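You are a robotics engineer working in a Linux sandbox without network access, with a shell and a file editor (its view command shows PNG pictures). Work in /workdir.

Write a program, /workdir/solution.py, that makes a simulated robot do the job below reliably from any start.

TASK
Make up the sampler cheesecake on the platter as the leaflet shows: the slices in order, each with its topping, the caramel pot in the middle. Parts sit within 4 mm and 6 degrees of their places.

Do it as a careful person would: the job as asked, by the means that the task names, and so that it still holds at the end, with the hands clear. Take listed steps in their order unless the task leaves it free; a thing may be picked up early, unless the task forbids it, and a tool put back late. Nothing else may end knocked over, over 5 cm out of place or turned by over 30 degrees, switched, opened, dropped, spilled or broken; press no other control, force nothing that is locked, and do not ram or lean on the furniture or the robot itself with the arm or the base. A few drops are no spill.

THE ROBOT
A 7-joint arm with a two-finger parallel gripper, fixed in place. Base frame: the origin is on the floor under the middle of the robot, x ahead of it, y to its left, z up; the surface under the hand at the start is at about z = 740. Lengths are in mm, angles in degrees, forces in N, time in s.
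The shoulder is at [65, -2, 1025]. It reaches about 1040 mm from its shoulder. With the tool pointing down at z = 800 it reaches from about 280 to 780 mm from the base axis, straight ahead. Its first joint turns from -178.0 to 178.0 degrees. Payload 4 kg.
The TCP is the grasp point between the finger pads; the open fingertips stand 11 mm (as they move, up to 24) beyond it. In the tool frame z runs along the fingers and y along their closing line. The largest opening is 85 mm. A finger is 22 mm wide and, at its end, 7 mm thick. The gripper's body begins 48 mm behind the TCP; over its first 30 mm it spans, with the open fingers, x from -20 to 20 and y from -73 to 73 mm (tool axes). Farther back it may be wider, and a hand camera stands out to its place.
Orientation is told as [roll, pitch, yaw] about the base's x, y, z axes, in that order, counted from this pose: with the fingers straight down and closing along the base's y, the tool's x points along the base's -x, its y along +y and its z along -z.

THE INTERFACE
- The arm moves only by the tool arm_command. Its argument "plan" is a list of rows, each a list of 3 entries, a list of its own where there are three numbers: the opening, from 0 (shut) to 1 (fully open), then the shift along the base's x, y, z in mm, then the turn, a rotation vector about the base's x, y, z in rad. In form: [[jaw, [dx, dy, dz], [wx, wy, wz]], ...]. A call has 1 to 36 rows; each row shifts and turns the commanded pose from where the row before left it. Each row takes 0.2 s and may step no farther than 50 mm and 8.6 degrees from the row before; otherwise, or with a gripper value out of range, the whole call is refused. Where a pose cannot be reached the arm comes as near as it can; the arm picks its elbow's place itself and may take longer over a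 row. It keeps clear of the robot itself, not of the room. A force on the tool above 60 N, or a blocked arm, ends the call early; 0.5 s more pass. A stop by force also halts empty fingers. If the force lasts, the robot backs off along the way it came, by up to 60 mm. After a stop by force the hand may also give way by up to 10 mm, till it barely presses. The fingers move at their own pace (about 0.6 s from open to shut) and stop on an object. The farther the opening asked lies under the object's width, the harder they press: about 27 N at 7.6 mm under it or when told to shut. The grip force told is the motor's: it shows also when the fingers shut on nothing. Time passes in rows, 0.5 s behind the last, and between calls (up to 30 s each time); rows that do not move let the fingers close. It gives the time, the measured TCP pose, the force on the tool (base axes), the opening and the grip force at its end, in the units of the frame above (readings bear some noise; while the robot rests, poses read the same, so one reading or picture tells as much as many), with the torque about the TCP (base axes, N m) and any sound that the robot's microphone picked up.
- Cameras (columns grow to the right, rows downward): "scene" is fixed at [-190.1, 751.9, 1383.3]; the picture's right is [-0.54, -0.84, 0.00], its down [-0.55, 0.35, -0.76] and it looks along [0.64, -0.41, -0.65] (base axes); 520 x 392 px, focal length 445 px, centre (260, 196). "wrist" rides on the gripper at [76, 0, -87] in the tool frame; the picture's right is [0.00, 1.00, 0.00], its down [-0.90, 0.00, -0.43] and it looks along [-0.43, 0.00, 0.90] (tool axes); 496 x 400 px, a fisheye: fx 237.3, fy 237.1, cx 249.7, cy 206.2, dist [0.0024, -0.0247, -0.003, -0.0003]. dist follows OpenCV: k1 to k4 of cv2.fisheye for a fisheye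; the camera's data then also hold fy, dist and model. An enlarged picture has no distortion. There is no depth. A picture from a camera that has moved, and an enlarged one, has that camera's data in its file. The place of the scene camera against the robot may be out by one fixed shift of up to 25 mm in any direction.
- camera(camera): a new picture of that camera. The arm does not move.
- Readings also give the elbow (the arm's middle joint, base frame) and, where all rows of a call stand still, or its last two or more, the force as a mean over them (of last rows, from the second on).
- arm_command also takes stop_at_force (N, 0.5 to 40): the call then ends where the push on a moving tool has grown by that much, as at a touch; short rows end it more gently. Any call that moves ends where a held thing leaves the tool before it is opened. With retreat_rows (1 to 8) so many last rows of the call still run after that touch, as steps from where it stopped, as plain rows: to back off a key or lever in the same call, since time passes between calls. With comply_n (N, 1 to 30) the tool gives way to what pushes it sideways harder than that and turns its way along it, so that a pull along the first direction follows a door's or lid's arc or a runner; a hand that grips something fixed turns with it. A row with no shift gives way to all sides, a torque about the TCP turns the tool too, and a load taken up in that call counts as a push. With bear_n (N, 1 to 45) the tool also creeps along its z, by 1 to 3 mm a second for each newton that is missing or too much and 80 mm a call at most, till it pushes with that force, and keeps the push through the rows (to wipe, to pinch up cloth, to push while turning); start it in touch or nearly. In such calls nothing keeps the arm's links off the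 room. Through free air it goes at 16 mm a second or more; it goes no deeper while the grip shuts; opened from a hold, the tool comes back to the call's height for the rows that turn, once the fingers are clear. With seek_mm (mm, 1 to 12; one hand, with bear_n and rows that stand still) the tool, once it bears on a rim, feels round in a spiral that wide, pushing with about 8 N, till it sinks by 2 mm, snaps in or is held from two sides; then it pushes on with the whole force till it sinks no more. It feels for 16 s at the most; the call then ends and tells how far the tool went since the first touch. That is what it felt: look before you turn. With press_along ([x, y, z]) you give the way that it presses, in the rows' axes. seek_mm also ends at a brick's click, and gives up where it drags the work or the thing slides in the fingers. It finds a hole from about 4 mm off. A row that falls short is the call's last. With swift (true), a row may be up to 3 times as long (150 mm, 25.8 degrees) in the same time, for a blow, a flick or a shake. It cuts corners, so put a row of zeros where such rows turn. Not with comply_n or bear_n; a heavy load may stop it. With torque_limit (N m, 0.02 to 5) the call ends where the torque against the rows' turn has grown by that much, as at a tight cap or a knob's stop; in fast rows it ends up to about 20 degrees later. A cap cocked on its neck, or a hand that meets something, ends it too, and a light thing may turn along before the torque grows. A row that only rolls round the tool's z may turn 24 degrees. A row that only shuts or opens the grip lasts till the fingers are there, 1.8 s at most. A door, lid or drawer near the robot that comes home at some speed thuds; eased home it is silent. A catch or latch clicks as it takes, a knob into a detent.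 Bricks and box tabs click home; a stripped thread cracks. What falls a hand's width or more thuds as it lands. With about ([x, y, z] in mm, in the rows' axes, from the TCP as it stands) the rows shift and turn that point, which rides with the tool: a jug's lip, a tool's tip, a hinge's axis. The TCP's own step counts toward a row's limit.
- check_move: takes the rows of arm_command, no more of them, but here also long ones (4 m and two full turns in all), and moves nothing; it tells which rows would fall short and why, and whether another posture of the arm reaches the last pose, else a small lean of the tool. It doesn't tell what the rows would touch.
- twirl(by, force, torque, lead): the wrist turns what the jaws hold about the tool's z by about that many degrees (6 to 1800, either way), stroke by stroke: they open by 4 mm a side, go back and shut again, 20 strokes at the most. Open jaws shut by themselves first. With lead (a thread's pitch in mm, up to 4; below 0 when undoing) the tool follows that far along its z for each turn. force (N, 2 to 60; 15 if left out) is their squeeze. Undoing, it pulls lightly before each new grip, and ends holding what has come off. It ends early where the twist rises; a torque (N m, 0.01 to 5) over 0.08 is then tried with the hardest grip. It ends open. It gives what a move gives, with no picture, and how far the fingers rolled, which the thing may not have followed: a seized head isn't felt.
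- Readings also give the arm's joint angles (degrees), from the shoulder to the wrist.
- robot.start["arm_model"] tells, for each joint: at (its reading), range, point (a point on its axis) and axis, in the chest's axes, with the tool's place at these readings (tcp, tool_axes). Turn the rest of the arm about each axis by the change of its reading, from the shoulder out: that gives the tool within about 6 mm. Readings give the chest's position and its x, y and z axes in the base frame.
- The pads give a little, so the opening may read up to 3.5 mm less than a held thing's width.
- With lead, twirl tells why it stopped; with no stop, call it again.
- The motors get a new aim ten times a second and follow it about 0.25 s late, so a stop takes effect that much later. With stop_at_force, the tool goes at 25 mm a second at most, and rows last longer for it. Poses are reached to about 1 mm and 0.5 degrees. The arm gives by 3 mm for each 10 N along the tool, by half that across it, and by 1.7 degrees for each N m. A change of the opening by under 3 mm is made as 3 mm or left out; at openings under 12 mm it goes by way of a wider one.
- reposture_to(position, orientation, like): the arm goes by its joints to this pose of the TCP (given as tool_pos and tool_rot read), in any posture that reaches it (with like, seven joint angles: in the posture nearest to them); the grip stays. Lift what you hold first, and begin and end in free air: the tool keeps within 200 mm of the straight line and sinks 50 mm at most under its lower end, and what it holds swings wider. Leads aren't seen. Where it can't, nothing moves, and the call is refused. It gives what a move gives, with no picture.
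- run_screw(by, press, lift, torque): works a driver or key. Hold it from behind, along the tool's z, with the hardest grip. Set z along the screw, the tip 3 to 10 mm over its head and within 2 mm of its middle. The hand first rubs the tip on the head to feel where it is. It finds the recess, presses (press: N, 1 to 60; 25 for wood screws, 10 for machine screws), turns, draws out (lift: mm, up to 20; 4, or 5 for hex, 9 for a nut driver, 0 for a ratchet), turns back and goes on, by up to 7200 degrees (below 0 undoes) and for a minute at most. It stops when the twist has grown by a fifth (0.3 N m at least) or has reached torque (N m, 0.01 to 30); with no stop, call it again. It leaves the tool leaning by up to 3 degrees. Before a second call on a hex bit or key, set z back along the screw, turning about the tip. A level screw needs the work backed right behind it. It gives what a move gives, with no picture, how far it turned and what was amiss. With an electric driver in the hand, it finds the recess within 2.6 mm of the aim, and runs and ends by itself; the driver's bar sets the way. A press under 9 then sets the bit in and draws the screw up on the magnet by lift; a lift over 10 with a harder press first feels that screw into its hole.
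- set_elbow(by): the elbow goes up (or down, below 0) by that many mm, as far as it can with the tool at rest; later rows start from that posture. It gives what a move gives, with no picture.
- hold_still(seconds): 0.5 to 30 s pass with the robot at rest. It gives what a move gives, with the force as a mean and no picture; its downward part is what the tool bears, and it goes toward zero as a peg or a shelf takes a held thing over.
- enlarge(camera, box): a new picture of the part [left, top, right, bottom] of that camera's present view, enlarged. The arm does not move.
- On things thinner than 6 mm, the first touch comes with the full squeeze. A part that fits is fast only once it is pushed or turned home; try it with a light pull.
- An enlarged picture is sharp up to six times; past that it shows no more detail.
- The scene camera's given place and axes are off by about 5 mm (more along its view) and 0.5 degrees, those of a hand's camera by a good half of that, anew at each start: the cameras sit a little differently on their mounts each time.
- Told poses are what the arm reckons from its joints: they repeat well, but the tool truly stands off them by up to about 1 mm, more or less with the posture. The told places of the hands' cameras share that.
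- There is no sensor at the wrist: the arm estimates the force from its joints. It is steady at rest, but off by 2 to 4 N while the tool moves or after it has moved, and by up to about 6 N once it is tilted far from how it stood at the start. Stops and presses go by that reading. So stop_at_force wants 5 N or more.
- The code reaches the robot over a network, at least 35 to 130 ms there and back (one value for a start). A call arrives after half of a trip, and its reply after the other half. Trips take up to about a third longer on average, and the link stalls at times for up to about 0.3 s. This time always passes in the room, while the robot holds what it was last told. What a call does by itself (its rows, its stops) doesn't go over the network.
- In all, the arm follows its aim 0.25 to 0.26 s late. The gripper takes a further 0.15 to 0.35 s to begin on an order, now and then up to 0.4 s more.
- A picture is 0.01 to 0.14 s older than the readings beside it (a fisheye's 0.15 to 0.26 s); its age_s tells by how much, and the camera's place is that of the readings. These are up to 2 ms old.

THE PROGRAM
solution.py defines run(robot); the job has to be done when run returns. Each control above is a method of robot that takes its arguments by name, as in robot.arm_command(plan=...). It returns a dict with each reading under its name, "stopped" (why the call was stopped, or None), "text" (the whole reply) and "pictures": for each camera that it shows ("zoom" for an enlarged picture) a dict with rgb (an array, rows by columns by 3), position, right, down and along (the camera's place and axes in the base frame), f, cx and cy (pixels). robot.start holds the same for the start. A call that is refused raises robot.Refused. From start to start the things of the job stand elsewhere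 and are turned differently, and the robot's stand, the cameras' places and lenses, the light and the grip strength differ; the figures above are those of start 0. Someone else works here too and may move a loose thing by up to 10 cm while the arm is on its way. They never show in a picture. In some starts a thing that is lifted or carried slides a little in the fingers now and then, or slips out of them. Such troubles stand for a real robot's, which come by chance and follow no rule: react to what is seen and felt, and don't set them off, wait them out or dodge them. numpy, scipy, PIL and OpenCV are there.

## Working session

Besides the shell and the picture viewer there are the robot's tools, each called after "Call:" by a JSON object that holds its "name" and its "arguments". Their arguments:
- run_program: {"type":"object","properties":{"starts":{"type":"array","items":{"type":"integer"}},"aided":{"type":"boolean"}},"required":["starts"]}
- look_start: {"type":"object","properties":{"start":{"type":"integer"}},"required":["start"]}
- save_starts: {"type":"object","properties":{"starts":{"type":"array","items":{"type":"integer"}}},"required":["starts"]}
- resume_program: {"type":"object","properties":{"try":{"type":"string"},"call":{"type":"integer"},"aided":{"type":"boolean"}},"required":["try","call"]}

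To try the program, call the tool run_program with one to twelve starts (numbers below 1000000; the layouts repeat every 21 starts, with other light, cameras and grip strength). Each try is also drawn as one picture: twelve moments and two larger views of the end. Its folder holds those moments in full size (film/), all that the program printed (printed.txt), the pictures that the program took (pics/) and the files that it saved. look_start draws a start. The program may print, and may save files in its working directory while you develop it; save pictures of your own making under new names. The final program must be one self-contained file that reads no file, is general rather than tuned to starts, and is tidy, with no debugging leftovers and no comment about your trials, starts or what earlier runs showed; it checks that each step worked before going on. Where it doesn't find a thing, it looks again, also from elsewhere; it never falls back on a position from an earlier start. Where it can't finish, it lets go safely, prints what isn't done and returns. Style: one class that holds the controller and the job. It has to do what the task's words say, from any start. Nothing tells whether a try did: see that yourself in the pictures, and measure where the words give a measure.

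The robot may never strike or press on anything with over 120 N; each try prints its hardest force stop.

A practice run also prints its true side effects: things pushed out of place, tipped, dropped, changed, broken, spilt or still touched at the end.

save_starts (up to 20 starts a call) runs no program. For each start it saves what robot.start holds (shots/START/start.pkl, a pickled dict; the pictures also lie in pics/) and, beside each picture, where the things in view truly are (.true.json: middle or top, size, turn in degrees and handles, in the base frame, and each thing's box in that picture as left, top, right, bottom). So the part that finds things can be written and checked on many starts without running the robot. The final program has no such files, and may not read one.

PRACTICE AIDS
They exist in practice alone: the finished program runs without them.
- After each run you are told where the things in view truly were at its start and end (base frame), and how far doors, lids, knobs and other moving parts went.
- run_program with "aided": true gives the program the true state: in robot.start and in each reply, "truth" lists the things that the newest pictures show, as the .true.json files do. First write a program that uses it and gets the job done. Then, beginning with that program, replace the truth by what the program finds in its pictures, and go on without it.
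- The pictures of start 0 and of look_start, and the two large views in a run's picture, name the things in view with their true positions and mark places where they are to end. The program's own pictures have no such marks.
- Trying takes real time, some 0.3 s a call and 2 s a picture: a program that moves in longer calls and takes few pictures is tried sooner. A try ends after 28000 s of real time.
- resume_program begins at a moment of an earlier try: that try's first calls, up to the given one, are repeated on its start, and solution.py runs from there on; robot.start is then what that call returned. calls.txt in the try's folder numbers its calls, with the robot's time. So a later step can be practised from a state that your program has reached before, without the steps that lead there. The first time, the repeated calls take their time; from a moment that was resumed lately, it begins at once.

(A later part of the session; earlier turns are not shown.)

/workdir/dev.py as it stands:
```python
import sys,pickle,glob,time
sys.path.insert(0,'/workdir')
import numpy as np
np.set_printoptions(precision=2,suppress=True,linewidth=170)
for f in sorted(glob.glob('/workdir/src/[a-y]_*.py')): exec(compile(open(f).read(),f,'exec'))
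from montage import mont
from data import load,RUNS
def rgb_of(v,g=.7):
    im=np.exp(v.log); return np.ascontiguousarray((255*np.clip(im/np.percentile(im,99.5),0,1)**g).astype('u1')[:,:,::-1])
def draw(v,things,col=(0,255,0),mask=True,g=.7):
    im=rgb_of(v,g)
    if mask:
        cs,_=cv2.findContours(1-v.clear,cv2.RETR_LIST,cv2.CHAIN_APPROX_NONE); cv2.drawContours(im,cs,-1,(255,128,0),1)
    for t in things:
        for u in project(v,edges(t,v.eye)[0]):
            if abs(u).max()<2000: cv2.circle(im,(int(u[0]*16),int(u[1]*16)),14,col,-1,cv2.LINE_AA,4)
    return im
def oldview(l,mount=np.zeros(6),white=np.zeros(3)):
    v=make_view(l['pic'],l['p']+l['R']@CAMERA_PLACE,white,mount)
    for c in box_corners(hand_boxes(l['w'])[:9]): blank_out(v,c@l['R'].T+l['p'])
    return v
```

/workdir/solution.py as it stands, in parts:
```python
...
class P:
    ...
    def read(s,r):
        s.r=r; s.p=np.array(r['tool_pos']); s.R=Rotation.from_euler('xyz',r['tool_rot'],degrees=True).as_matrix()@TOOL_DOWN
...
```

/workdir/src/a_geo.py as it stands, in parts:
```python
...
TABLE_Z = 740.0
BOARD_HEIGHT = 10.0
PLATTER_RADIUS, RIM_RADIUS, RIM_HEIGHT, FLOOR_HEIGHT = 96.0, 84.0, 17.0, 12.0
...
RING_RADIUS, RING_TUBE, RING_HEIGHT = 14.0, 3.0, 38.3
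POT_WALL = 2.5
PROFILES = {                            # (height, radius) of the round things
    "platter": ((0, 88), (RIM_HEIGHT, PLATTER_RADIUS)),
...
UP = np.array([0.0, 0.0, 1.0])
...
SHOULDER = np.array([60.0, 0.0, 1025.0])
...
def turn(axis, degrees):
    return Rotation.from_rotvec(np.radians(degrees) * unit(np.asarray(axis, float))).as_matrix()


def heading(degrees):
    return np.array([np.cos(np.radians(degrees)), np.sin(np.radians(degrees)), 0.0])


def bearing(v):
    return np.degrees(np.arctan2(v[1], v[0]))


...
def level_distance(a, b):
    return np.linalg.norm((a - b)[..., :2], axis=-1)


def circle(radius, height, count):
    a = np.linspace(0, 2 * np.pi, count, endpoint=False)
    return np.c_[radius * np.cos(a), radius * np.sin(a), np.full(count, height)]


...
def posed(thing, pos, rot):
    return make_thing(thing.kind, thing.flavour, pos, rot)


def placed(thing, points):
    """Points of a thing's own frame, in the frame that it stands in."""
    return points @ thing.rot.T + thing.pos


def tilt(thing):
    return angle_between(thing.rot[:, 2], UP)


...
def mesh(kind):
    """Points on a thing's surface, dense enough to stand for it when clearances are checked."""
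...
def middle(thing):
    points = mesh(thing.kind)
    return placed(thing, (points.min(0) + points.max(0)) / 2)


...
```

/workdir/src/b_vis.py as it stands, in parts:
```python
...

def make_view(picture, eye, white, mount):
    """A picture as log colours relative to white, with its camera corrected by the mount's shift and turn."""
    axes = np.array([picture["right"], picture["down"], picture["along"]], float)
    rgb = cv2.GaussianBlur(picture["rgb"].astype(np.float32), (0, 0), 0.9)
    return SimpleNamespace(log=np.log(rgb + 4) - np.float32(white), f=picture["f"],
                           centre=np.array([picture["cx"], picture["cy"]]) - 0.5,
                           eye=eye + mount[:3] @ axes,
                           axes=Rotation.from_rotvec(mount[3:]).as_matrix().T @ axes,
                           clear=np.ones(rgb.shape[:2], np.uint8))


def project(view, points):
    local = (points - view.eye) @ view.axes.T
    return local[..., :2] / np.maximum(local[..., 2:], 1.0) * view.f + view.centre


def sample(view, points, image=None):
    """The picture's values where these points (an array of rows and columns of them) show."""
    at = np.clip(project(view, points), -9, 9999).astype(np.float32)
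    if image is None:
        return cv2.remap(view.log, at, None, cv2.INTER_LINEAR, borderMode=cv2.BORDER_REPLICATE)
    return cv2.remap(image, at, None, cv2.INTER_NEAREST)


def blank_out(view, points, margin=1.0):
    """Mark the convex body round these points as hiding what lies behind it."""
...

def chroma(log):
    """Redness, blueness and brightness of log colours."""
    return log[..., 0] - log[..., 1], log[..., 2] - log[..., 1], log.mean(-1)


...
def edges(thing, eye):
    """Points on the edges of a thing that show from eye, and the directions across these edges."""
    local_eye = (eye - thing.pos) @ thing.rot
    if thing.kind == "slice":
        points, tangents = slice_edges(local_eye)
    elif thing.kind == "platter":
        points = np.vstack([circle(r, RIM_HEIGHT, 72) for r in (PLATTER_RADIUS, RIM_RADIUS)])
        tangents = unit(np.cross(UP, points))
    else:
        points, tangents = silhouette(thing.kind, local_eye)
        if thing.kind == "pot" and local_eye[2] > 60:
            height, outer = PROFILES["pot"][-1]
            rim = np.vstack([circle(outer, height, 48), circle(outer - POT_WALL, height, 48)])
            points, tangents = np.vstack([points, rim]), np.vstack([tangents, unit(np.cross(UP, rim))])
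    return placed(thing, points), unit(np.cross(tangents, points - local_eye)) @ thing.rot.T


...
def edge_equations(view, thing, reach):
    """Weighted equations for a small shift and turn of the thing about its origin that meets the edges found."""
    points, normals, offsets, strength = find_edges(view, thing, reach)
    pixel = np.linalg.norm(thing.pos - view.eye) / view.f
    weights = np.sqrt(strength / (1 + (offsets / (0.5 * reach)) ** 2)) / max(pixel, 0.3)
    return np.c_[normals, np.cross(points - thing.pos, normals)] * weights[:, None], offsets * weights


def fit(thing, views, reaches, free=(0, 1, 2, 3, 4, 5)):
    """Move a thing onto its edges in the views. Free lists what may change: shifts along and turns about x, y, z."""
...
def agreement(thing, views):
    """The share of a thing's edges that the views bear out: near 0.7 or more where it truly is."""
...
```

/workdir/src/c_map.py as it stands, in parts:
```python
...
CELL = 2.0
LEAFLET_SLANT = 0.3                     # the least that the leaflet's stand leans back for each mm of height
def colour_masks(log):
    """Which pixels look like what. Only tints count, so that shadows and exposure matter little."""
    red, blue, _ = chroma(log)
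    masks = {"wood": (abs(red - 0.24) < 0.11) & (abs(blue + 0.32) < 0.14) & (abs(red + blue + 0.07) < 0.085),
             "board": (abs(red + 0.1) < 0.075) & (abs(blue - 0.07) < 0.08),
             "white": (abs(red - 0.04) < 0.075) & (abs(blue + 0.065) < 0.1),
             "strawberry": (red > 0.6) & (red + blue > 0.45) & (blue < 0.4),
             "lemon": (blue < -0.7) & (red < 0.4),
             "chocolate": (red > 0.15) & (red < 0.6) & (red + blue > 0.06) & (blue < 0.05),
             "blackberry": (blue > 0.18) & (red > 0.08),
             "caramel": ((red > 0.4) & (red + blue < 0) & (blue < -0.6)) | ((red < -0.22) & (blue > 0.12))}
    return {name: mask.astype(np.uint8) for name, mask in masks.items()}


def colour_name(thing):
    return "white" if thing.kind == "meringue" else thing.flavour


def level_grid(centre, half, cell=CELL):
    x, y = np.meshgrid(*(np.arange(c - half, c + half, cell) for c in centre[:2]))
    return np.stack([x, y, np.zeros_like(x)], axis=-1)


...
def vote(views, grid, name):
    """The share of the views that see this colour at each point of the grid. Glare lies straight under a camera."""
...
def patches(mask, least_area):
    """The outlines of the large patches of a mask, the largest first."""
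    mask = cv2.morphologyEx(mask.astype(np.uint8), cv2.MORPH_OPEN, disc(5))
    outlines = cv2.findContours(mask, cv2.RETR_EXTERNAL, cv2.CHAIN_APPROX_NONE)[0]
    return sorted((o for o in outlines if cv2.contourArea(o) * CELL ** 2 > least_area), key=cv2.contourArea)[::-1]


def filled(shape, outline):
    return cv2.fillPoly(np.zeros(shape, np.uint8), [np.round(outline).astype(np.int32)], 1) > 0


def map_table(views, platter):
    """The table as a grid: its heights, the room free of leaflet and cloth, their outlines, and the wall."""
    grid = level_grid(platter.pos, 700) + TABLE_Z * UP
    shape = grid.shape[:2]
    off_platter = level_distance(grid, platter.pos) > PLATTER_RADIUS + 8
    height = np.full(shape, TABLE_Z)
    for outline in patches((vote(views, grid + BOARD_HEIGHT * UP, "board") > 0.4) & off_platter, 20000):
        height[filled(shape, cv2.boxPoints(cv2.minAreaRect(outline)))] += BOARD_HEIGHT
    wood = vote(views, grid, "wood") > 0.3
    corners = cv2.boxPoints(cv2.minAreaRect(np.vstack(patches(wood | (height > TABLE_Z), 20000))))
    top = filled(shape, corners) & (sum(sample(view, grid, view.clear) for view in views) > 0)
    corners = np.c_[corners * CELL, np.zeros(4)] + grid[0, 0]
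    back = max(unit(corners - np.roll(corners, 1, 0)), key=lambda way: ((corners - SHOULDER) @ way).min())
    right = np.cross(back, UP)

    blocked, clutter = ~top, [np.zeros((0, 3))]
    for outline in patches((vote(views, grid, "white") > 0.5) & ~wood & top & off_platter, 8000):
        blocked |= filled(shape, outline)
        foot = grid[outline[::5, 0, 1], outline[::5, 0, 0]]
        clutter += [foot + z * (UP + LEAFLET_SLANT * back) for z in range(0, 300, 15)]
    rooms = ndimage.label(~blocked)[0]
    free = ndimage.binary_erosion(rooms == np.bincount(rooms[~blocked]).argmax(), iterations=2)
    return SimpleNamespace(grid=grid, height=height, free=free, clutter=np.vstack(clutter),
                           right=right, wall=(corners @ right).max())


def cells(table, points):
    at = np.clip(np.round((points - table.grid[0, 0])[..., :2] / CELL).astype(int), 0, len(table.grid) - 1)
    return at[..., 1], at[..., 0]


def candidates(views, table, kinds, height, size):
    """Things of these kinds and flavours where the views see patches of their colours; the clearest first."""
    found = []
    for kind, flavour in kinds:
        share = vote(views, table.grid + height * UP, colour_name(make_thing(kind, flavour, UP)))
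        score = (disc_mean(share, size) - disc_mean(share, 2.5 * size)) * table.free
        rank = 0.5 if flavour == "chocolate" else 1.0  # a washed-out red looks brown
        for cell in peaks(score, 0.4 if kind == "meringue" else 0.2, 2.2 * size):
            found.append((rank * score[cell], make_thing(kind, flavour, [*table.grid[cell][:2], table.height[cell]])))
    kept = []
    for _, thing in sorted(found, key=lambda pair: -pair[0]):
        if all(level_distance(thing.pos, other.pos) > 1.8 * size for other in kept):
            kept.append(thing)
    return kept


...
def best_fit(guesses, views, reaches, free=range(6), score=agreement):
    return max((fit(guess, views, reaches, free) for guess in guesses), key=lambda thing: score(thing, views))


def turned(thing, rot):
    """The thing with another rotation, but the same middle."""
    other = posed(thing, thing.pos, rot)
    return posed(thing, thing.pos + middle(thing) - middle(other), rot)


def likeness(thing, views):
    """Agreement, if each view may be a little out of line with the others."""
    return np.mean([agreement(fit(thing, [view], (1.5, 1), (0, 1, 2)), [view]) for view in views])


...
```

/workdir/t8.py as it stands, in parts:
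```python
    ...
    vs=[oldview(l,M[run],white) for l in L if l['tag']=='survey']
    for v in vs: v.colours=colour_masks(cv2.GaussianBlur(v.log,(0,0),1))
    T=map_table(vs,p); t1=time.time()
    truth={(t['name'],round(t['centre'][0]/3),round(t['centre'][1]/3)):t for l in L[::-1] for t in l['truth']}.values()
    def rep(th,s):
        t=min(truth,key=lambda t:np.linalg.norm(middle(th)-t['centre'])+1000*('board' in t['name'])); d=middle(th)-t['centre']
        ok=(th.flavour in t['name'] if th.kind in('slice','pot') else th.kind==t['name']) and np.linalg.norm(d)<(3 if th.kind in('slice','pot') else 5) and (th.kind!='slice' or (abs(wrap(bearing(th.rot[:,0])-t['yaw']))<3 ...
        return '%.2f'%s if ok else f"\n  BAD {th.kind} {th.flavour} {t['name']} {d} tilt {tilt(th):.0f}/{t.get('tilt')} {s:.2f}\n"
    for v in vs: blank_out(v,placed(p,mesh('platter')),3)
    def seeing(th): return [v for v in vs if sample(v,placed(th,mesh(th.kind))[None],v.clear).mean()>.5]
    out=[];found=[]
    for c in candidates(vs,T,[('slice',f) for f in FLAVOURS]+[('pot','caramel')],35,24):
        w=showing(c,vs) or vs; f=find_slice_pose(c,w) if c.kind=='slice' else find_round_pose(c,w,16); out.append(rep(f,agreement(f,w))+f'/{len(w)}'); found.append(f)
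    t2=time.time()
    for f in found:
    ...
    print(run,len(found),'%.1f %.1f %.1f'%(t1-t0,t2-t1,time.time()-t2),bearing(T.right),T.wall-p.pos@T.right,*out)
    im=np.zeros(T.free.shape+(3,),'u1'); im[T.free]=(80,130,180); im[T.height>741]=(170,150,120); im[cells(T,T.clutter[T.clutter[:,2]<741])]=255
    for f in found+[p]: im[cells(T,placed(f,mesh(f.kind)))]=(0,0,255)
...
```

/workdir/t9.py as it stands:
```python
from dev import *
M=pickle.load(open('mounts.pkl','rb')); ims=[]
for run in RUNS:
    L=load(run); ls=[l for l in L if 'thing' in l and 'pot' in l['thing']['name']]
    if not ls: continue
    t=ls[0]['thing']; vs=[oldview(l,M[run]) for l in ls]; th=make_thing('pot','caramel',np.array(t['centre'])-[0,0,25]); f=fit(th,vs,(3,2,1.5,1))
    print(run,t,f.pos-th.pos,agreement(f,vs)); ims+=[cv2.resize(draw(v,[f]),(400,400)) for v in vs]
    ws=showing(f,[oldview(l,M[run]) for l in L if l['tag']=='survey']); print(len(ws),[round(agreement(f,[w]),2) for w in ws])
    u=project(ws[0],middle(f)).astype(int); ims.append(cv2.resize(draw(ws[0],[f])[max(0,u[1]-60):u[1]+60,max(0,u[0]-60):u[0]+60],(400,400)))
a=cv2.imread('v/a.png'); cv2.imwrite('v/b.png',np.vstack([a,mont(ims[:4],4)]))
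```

View /workdir/v/b.png

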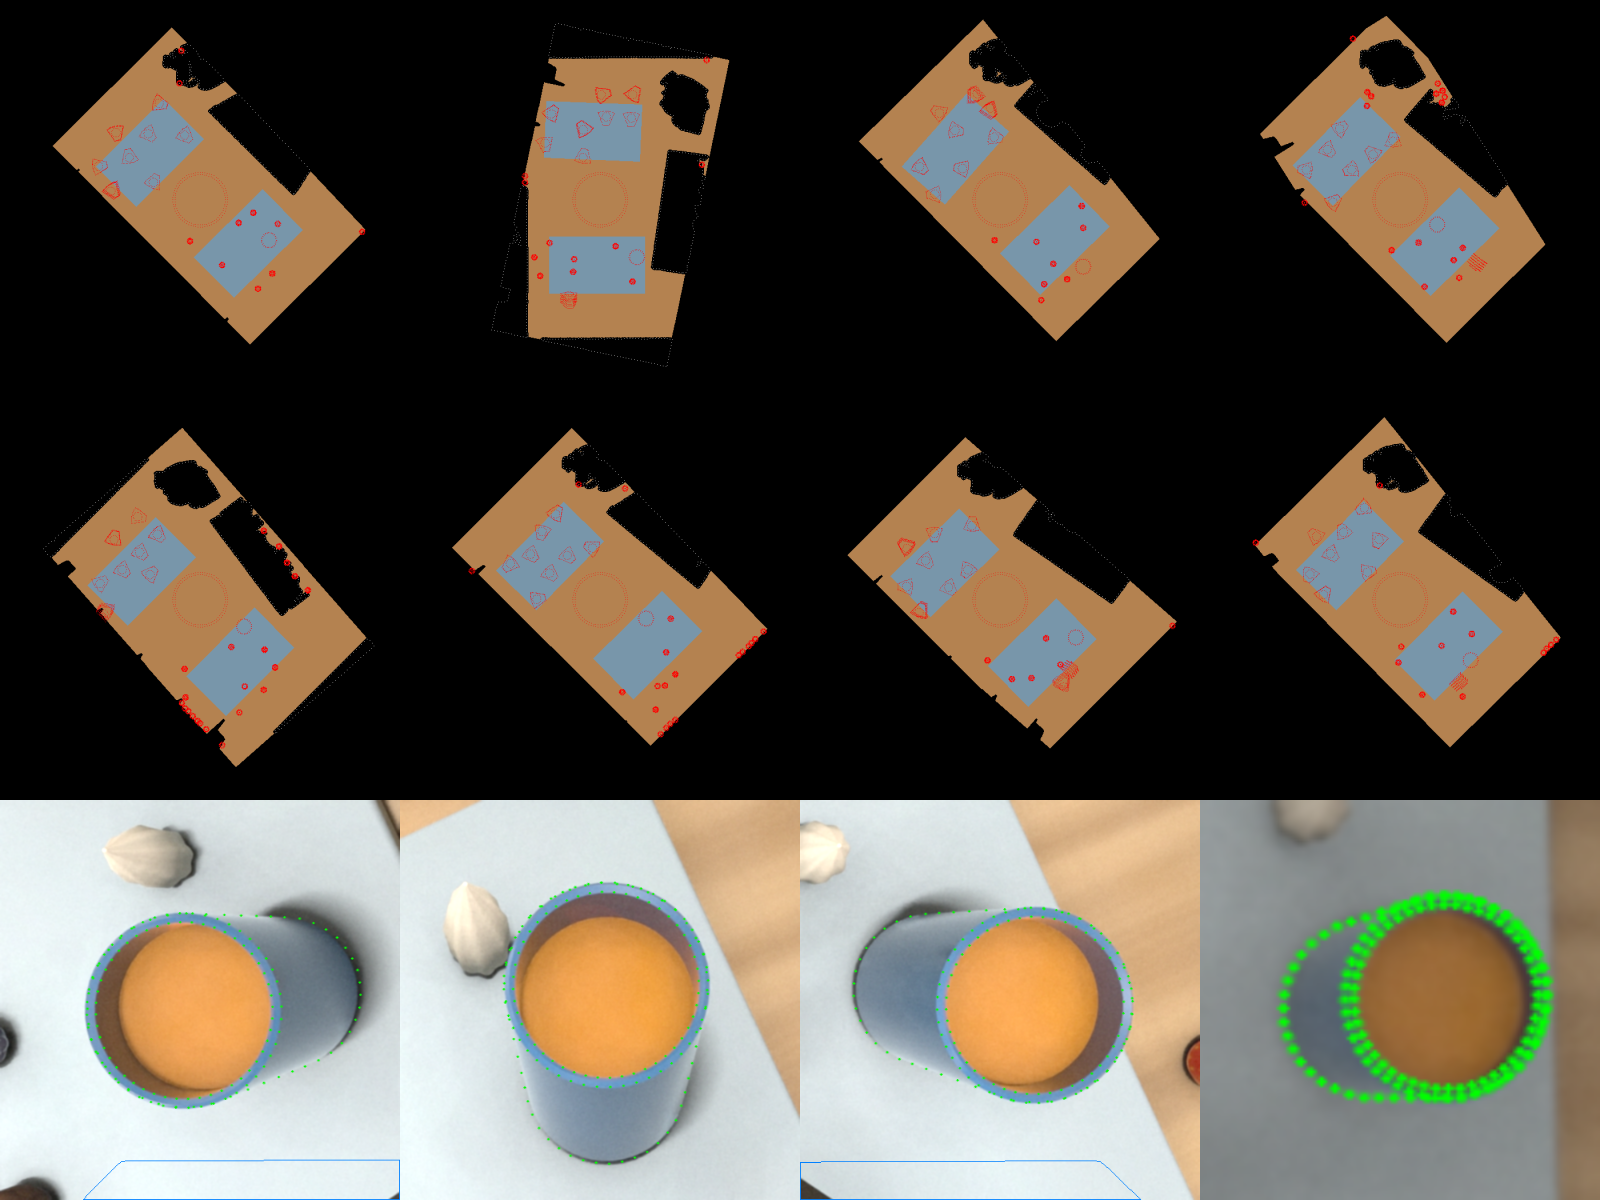

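```bash
cd /workdir && python3 - <<'E'
s=open('src/c_map.py').read()
a=s.index('def map_table('); b=s.index('def cells(')
s=s[:a]+'''def longest_line(points, ways):
    """Of the lines across any of these directions, the one with the most points on it: its direction and offset."""
    best = (0,)
    for way in ways:
        along = np.sort(points @ way)
        counts = np.searchsorted(along, along + 2 * CELL) - np.arange(len(along))
        if counts.max() > best[0]:
            best = counts.max(), way, along[counts.argmax()] + CELL
    return best[1:]


def map_table(views, platter):
    """The table as a grid: its heights, the room free of leaflet and cloth, what stands up from it, and the wall."""
    grid = level_grid(platter.pos, 700) + TABLE_Z * UP
    shape = grid.shape[:2]
    off_platter = level_distance(grid, platter.pos) > PLATTER_RADIUS + 8
    height, clutter = np.full(shape, TABLE_Z), [np.zeros((0, 3))]
    for outline in patches((vote(views, grid + BOARD_HEIGHT * UP, "board") > 0.4) & off_platter, 20000):
        board = filled(shape, cv2.boxPoints(cv2.minAreaRect(outline)))
        height[board] += BOARD_HEIGHT
        clutter.append(grid[board & ~ndimage.binary_erosion(board)] + BOARD_HEIGHT * UP)

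    wood = vote(views, grid, "wood") > 0.3
    outline = np.vstack(patches(wood | (height > TABLE_Z), 20000))[:, 0]
    border = grid[outline[:, 1], outline[:, 0]]
    facing = bearing(platter.pos - SHOULDER)
    back, front = longest_line(border, [heading(facing + a) for a in np.arange(-50, 50, 0.25)])
    right = np.cross(back, UP)
    top = (grid @ back > front) & (level_distance(grid, SHOULDER) < 1000)
    for side in (-right, right):
        edge = longest_line(border[(border - platter.pos) @ side > 2 * PLATTER_RADIUS], [side])[1]
        top &= grid @ side < edge

    blocked = ~top | (sum(sample(view, grid, view.clear) for view in views) == 0)
    for outline in patches((vote(views, grid, "white") > 0.5) & ~wood & top & off_platter, 8000):
        blocked |= filled(shape, cv2.convexHull(outline)) & ~wood
        foot = grid[outline[::5, 0, 1], outline[::5, 0, 0]]
        clutter += [foot + z * (UP + LEAFLET_SLANT * back) for z in range(0, 300, 15)]
    rooms = ndimage.label(~blocked)[0]
    free = ndimage.binary_fill_holes(rooms == np.bincount(rooms[~blocked]).argmax())
    return SimpleNamespace(grid=grid, height=height, room=CELL * ndimage.distance_transform_edt(free & ~blocked),
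                           clutter=np.vstack(clutter), right=right, wall=edge)


'''+s[b:]
s=s.replace("* table.free","* (table.room > 5)").replace('''    free = ndimage.binary_fill_holes(rooms == np.bincount(rooms[~blocked]).argmax())
''','''    free = rooms == np.bincount(rooms[~blocked]).argmax()
''').replace("distance_transform_edt(free & ~blocked)","distance_transform_edt(free)")
s=s.replace("def candidates(views, table, kinds, height, size):","def candidates(views, table, kinds, height, size):")
s+='''
def find_topping_pose(guess, views, support):
    """Fit a topping in whichever way it stands or lies; support(points) tells how high the surface under it is."""
    def score(thing, _):
        points = placed(thing, mesh(thing.kind))
        gap = (points[:, 2] - support(points)).min() + 0.5
        return likeness(thing, views) - 0.02 * np.clip(abs(gap) - 1, 0, 5) + 0.02 * (tilt(thing) < 12)

    rough = fit(guess, views, (6, 5, 4, 3), (0, 1, 2))
    poses = [turn(heading(a), lean) for lean, count in ((0, 1), (50, 4), (97, 10), (140, 6), (180, 1))
             for a in np.arange(count) * 360 / count]
    return best_fit([turned(rough, rot) for rot in poses], views, (3, 3, 2, 2, 1.5, 1.5), score=score)


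def colour_share(thing, views):
    """How much of the thing shows its colour, in the view that shows it best."""
    points = mesh(thing.kind)
    inside = placed(thing, points.mean(axis=0) + 0.6 * (points - points.mean(axis=0)))[None]
    return max(sample(view, inside, view.colours[colour_name(thing)] & view.clear).mean() for view in views)

'''
open('src/c_map.py','w').write(s)
s=open('src/b_vis.py').read()
s=s.replace('''            rim = np.vstack([circle(outer, height, 48), circle(outer - POT_WALL, height, 48)])
''','''            filling = circle(outer - POT_WALL, CARAMEL_HEIGHT, 48)
            filling = filling[(filling - local_eye)[:, :2] @ local_eye[:2] < -local_eye[:2] @ local_eye[:2]]
            rim = np.vstack([circle(outer, height, 48), circle(outer - POT_WALL, height, 48), filling])
''').replace("filling[(filling - local_eye)[:, :2] @ local_eye[:2] < -local_eye[:2] @ local_eye[:2]]","filling[filling[:, :2] @ local_eye[:2] < 0]")
a=s.index('def make_view('); b=s.index('def project(')
s=s[:a]+'''def make_view(picture, eye, white, mount):
    """A picture as log colours relative to white, with its camera corrected by the mount's shift and turn."""
    axes = np.array([picture["right"], picture["down"], picture["along"]], float)
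    log = np.log(cv2.GaussianBlur(picture["rgb"].astype(np.float32), (0, 0), 0.9) + 4) - np.float32(white)
    centre = np.array([picture["cx"], picture["cy"]]) - 0.5
    rows, columns = np.indices(log.shape[:2])
    clear = np.hypot(columns - centre[0], rows - centre[1]) < 1.6 * picture["f"]
    return SimpleNamespace(log=log, colours=colour_masks(cv2.GaussianBlur(log, (0, 0), 1)), clear=np.uint8(clear),
                           f=picture["f"], centre=centre, eye=eye + mount[:3] @ axes,
                           axes=Rotation.from_rotvec(mount[3:]).as_matrix().T @ axes)


'''+s[b:]
s=s.replace('''def chroma(log):
    """Redness, blueness and brightness of log colours."""
    return log[..., 0] - log[..., 1], log[..., 2] - log[..., 1], log.mean(-1)
''','''def hidden_by(view, others, target):
    """The view without what the other things may hide of the target."""
    view = SimpleNamespace(**{**vars(view), "clear": view.clear.copy()})
    limit = np.inf if target.kind == "platter" else level_distance(middle(target), view.eye)
    for other in others:
        points = placed(other, mesh(other.kind))
        points = points[level_distance(points, view.eye) < limit]
        if len(points) > 2:
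            blank_out(view, points)
    return view
''')
s+='''
def calibration_step(views, platter, mount, reach):
    """Better values for the platter's place and the camera's mount, from views of the platter from all round."""
    prior = np.diag([0.01] * 2 + [1 / 3 ** 2] * 3 + [1 / 0.006 ** 2] * 3)
    rows, offsets = [], []
    for view in views:
        equations, offset = edge_equations(view, platter, reach)
        shifts = equations[:, :3]
        turns = equations[:, 3:] + np.cross(platter.pos - view.eye, shifts)
        rows.append(np.c_[shifts[:, :2], -shifts @ view.axes.T, -turns @ view.axes.T])
        offsets.append(offset)
    rows = np.vstack(rows)
    step = np.linalg.solve(rows.T @ rows + prior, rows.T @ np.concatenate(offsets) - prior @ np.r_[0, 0, mount])
    return posed(platter, platter.pos + [*step[:2], 0], platter.rot), mount + step[2:]

'''
open('src/b_vis.py','w').write(s)
s=open('src/c_map.py').read()
s=s.replace("    red, blue, _ = chroma(log)\n","    red, blue = log[..., 0] - log[..., 1], log[..., 2] - log[..., 1]\n")
open('src/c_map.py','w').write(s)
s=open('src/a_geo.py').read()
s=s.replace("POT_WALL = 2.5\n","POT_WALL, CARAMEL_HEIGHT = 2.5, 40.5\n")
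open('src/a_geo.py','w').write(s)
s=open('t8.py').read()
s=s.replace("im=np.zeros(T.free.shape+(3,),'u1'); im[T.free]","im=np.zeros(T.room.shape+(3,),'u1'); im[T.room>0]").replace("    for v in vs: v.colours=colour_masks(cv2.GaussianBlur(v.log,(0,0),1))\n","")
s=s.replace("""return '%.2f'%s if ok else f"\\n  BAD {th.kind} {th.flavour} {t['name']} {d} tilt {tilt(th):.0f}/{t.get('tilt')} {s:.2f}\\n\"""","""return '%.2f'%s if ok else f"[{th.kind[:3]}{th.flavour[:2]} {np.linalg.norm(d):.0f} {s:.2f}]\"""")
s=s.replace("out.append(rep(f,agreement(f,w))+f'/{len(w)}'); found.append(f)\n    t2","out.append(rep(f,agreement(f,w))+f'/{len(w)}'); found+=[f]*int(agreement(f,w)>.45)\n    t2")
open('t8.py','w').write(s)
E
python3 t8.py 2>&1 | cut -c1-420 | head -20; python3 t9.py | cut -c1-50,150-260 | head
```

```text
010_start0 16 1.4 5.2 1.9 -45.013296776431304 482.75514303157263 0.41/4 0.68/2 0.67/3 [slibl 8 0.79]/1 0.74/4 0.72/4 0.71/3 0.66/2 0.64/2 | 0.58/1 0.75/4 0.65/2 0.55/2 0.66/2 [merle 63 0.45]/2 0.82/3 0.76/4
010_start3 17 1.4 6.5 1.8 -89.88487182918908 484.5053867518635 [potca 85 0.45]/2 [slibl 3 0.74]/2 [slile 23 0.60]/1 [slile 10 0.76]/1 0.79/3 0.73/2 [slibl 3 0.65]/2 0.64/4 [slist 14 0.38]/3 [slich 4 0.72]/1 | 0.62/2 [blabl 137 0.76]/2 0.57/3 0.63/3 0.70/3 0.57/2 0.87/2 0.84/4
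010_start7 16 1.3 5.1 1.9 -45.222724461813726 490.1487417975912 [potca 105 0.40]/2 0.68/4 0.70/3 [slile 4 0.62]/2 0.71/4 0.69/2 0.69/2 0.65/2 0.58/2 | 0.61/2 0.62/2 [blabl 75 0.71]/2 0.74/3 0.58/4 0.37/2 0.78/3 0.73/3
010_start10 19 1.2 7.2 2.0 -45.02911858394412 469.97741441385284 0.69/4 [potca 91 0.37]/4 0.70/2 0.76/3 0.70/4 0.66/2 0.76/2 [slibl 77 0.25]/4 0.70/2 | 0.52/4 0.66/2 0.55/4 0.55/4 [blabl 97 0.68]/4 [merle 248 0.29]/2 0.76/4 0.84/3 [blabl 245 0.37]/2 [truch 24 0.54]/2 [truch 23 0.34]/4 [truch 33 0.37]/2
010_start11 24 1.2 4.9 2.1 -48.616633744363455 514.3117216311747 0.75/3 0.78/3 [slile 13 0.67]/1 0.71/2 [potca 86 0.41]/4 0.63/4 [slich 21 0.66]/2 | [blabl 72 0.50]/4 0.48/4 0.65/3 0.62/2 0.67/3 [merle 131 0.28]/1 0.37/1 [merle 130 0.29]/1 [merle 50 0.42]/1 [merle 71 0.48]/1 [merle 93 0.31]/1 [merle 104 0.27]/1 [merle 39 0.39]/1 [merle 24 0.38]/1 0.82/2 0.75/4 [truch 258 0.41]/2 [truch 79 0.22]/4
010_start13 16 1.4 6.0 1.9 -44.87965809703826 486.37879833469634 0.67/3 0.64/4 0.64/4 [potca 86 0.33]/4 0.72/4 0.77/3 0.65/2 0.62/4 0.67/2 | 0.47/4 0.62/2 0.44/4 [merle 9 0.61]/3 0.45/1 [merle 239 0.25]/2 0.80/2 0.76/2
010_start15 16 1.3 8.6 1.8 -44.87074267145881 493.59545983600583 [potca 106 0.50]/4 0.73/3 [slile 20 0.58]/1 0.69/4 0.75/4 0.72/2 0.78/2 0.69/4 [slich 9 0.54]/2 [slist 10 0.31]/2 [slich 27 0.40]/3 | 0.69/2 [blabl 69 0.75]/2 0.54/4 0.66/2 0.68/3 0.82/3 0.82/2
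010_start16 17 1.3 6.7 1.8 -44.95869607576598 490.1247819142502 0.50/4 0.77/2 0.65/2 0.72/3 0.72/3 0.70/4 0.67/2 0.61/4 [slist 32 0.50]/2 [slich 9 0.52]/2 | 0.58/2 0.60/2 0.53/4 0.64/4 [merle 7 0.48]/3 0.75/2 0.74/4
010_start0 {'name': 'caramel pot', 'centre': [704. [ 0.66 -0.07 -0.67] 0.6589586605972545
4 [np.float64(0.41), np.float64(0.51), np.float64(
010_start16 {'name': 'caramel pot', 'centre': [7090]} [-0.59  0.13 -0.28] 0.663724939185317
4 [np.float64(0.34), np.float64(0.45), np.float64(
```

```bash
cd /workdir && ls && wc -l src/*.py && cat src/a_geo.py
```

```text
cal0.npy
cal0b.npy
col1.py
collect1.py
data.py
dev.py
geo1.py
geo2.py
geo3.py
geo4.py
geo5.py
lay.py
montage.py
mos.py
mounts.pkl
pics
probe_base.py
probe_base2.py
runs
shots
show2.py
show3.py
show4.py
showlog.py
solution.py
src
start0
t1.py
t2.py
t3.py
t4.py
t5.py
t6.py
t7.py
t8.py
t9.py
tr.py
v
  174 src/a_geo.py
  184 src/b_vis.py
  217 src/c_map.py
  575 total
"""Make up the sampler cheesecake: find the parts with the hand camera and set them on the platter.

Lengths are in mm, angles in degrees. A thing is a namespace with a kind, a flavour and a pose (pos, rot),
whose origin is the middle of its foot; a slice's x axis runs from its narrow end to its round end.
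"""
from functools import lru_cache
from itertools import product
from types import SimpleNamespace

import cv2
import numpy as np
from scipy import ndimage
from scipy.spatial.transform import Rotation

# The leaflet: flavours counter-clockwise (twice round), and the toppings in the order in which they go on.
FLAVOURS = ("strawberry", "lemon", "chocolate", "blackberry")
TOPPINGS = {"chocolate": "truffle", "strawberry": "strawberry", "blackberry": "blackberry", "lemon": "meringue"}

TABLE_Z = 740.0
BOARD_HEIGHT = 10.0
PLATTER_RADIUS, RIM_RADIUS, RIM_HEIGHT, FLOOR_HEIGHT = 96.0, 84.0, 17.0, 12.0
SLICE_MIDDLE = 55.0                     # from the cake's centre to a slice's origin
SLICE_HEIGHT, CRUST_HEIGHT = 34.5, 8.0
RING_SEAT = np.array([5.0, 0.0, 35.0])  # where the topping stands in a slice's cream ring
RING_RADIUS, RING_TUBE, RING_HEIGHT = 14.0, 3.0, 38.3
POT_WALL, CARAMEL_HEIGHT = 2.5, 40.5
PROFILES = {                            # (height, radius) of the round things
    "platter": ((0, 88), (RIM_HEIGHT, PLATTER_RADIUS)),
    "pot": ((0, 25), (3, 27.3), (50.5, 27.3)),
    "truffle": ((0, 8), (3, 10.1), (11, 10.5), (16.3, 9.1), (20, 5.2), (21.3, 0.5)),
    "blackberry": ((0, 7.5), (3, 10), (11, 10.5), (16, 9.5), (20, 7), (23, 3)),
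    "strawberry": ((0, 8), (3, 10.1), (11, 10.5), (19, 8.3), (25, 4.5), (27, 0.5)),
    "meringue": ((0, 8), (3, 10.4), (11, 10.4), (18, 7), (26, 0.5)),
}

UP = np.array([0.0, 0.0, 1.0])
TOOL_DOWN = np.diag([-1.0, 1.0, -1.0])
SHOULDER = np.array([60.0, 0.0, 1025.0])
UPPER_ARM, FOREARM, WRIST_TO_TCP = 420.8, 314.4, 309.5
FULL_OPENING = 85.0
CAMERA_PLACE = np.array([76.0, 0.0, -87.0])
CAMERA_AXES = np.array([[0, 1, 0], [-0.9018, 0, -0.4322], [-0.4322, 0, 0.9018]])


# ---------------------------------------------------------------- geometry

def unit(v):
    return v / np.maximum(np.linalg.norm(v, axis=-1, keepdims=True), 1e-9)


def turn(axis, degrees):
    return Rotation.from_rotvec(np.radians(degrees) * unit(np.asarray(axis, float))).as_matrix()


def heading(degrees):
    return np.array([np.cos(np.radians(degrees)), np.sin(np.radians(degrees)), 0.0])


def bearing(v):
    return np.degrees(np.arctan2(v[1], v[0]))


def wrap(degrees, period=360.0):
    return (degrees + period / 2) % period - period / 2


def angle_between(a, b):
    return np.degrees(np.arccos(np.clip(unit(a) @ unit(b), -1, 1)))


def swing(a, b):
    """The least rotation that takes direction a to direction b."""
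    return turn(np.cross(a, b), angle_between(a, b))


def level_distance(a, b):
    return np.linalg.norm((a - b)[..., :2], axis=-1)


def circle(radius, height, count):
    a = np.linspace(0, 2 * np.pi, count, endpoint=False)
    return np.c_[radius * np.cos(a), radius * np.sin(a), np.full(count, height)]


def make_thing(kind, flavour, pos, rot=np.eye(3)):
    return SimpleNamespace(kind=kind, flavour=flavour, pos=np.array(pos, float), rot=np.array(rot, float))


def posed(thing, pos, rot):
    return make_thing(thing.kind, thing.flavour, pos, rot)


def placed(thing, points):
    """Points of a thing's own frame, in the frame that it stands in."""
    return points @ thing.rot.T + thing.pos


def tilt(thing):
    return angle_between(thing.rot[:, 2], UP)


def is_topping(thing):
    return thing.kind in TOPPINGS.values()


@lru_cache
def slice_plan():
    """The corners of a slice's foot, counter-clockwise."""
    arc = [80 * heading(a) for a in np.linspace(-21.25, 21.25, 7)]
    return np.array([[30, -10.6, 0], *arc, [30, 10.6, 0]]) - [SLICE_MIDDLE, 0, 0]


@lru_cache
def mesh(kind):
    """Points on a thing's surface, dense enough to stand for it when clearances are checked."""
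    if kind == "slice":
        plan = slice_plan()
        rim = np.vstack([np.linspace(a, b, int(np.linalg.norm(b - a) / 5) + 1, endpoint=False)
                         for a, b in zip(plan, np.roll(plan, -1, 0))])
        walls = [rim + z * UP for z in np.linspace(0, SLICE_HEIGHT, 5)]
        return np.vstack(walls + [circle(RING_RADIUS + 1, RING_HEIGHT + RING_TUBE, 16) + RING_SEAT * [1, 1, 0]])
    return np.vstack([circle(r, z, 72 if r > 50 else 24) for z, r in PROFILES[kind]])


def middle(thing):
    points = mesh(thing.kind)
    return placed(thing, (points.min(0) + points.max(0)) / 2)


def lowest(thing):
    return placed(thing, mesh(thing.kind))[:, 2].min()


def radius(thing):
    return np.linalg.norm(placed(thing, mesh(thing.kind)) - middle(thing), axis=1).max()


def fingertip(opening):
    """How far the fingertips stand beyond the TCP; they swing on a four-bar link."""
    return np.sqrt(57.5 ** 2 - (opening / 2 - 5.5) ** 2) - 33


def hand_boxes(opening):
    """Boxes (low corner, high corner) in the tool frame that enclose pads, links, body, camera and wrist."""
    tip, half = fingertip(opening), opening / 2
    finger = np.array([[[-11, half, tip - 38], [11, half + 7, tip]],
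                       [[-8, half, tip - 38], [8, half + 14, tip - 9]],
                       [[-14, half, tip - 60], [14, half + 22, tip - 36]],
                       [[-20, half - 3, -78], [20, max(half + 32, 64), tip - 54]]])
    other = np.sort(finger * [1, -1, 1], axis=1)
    rest = [[[-20, -45, -78], [20, 45, -48]],
            [[-48, -48, -360], [48, 48, -78]],
            [[40, -48, -150], [100, 48, -78]]]
    return np.concatenate([finger, other, rest])


def box_corners(boxes):
    return np.stack([boxes[:, [i, j, k], [0, 1, 2]] for i, j, k in product((0, 1), repeat=3)], axis=1)


def within_reach(pos, rot):
    """Whether the arm, with its elbow up, holds this tool pose with some room left in every joint."""
    x, _, z = rot.T
    arm = pos - WRIST_TO_TCP * z - SHOULDER
    span, out = np.linalg.norm(arm), np.hypot(*arm[:2])
    if not 290 < span < 724 or out < 130:
        return False
    side = unit(np.cross(arm, UP))
    bend = np.degrees(np.arccos((FOREARM ** 2 + span ** 2 - UPPER_ARM ** 2) / (2 * FOREARM * span)))
    forearm = turn(side, -bend) @ unit(arm)
    flex = np.cross(z, forearm)
    roll = angle_between(np.cross(flex, z), x)
    return 12 < angle_between(forearm, z) < 112 and angle_between(flex, side) < 100 and roll < 158
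```

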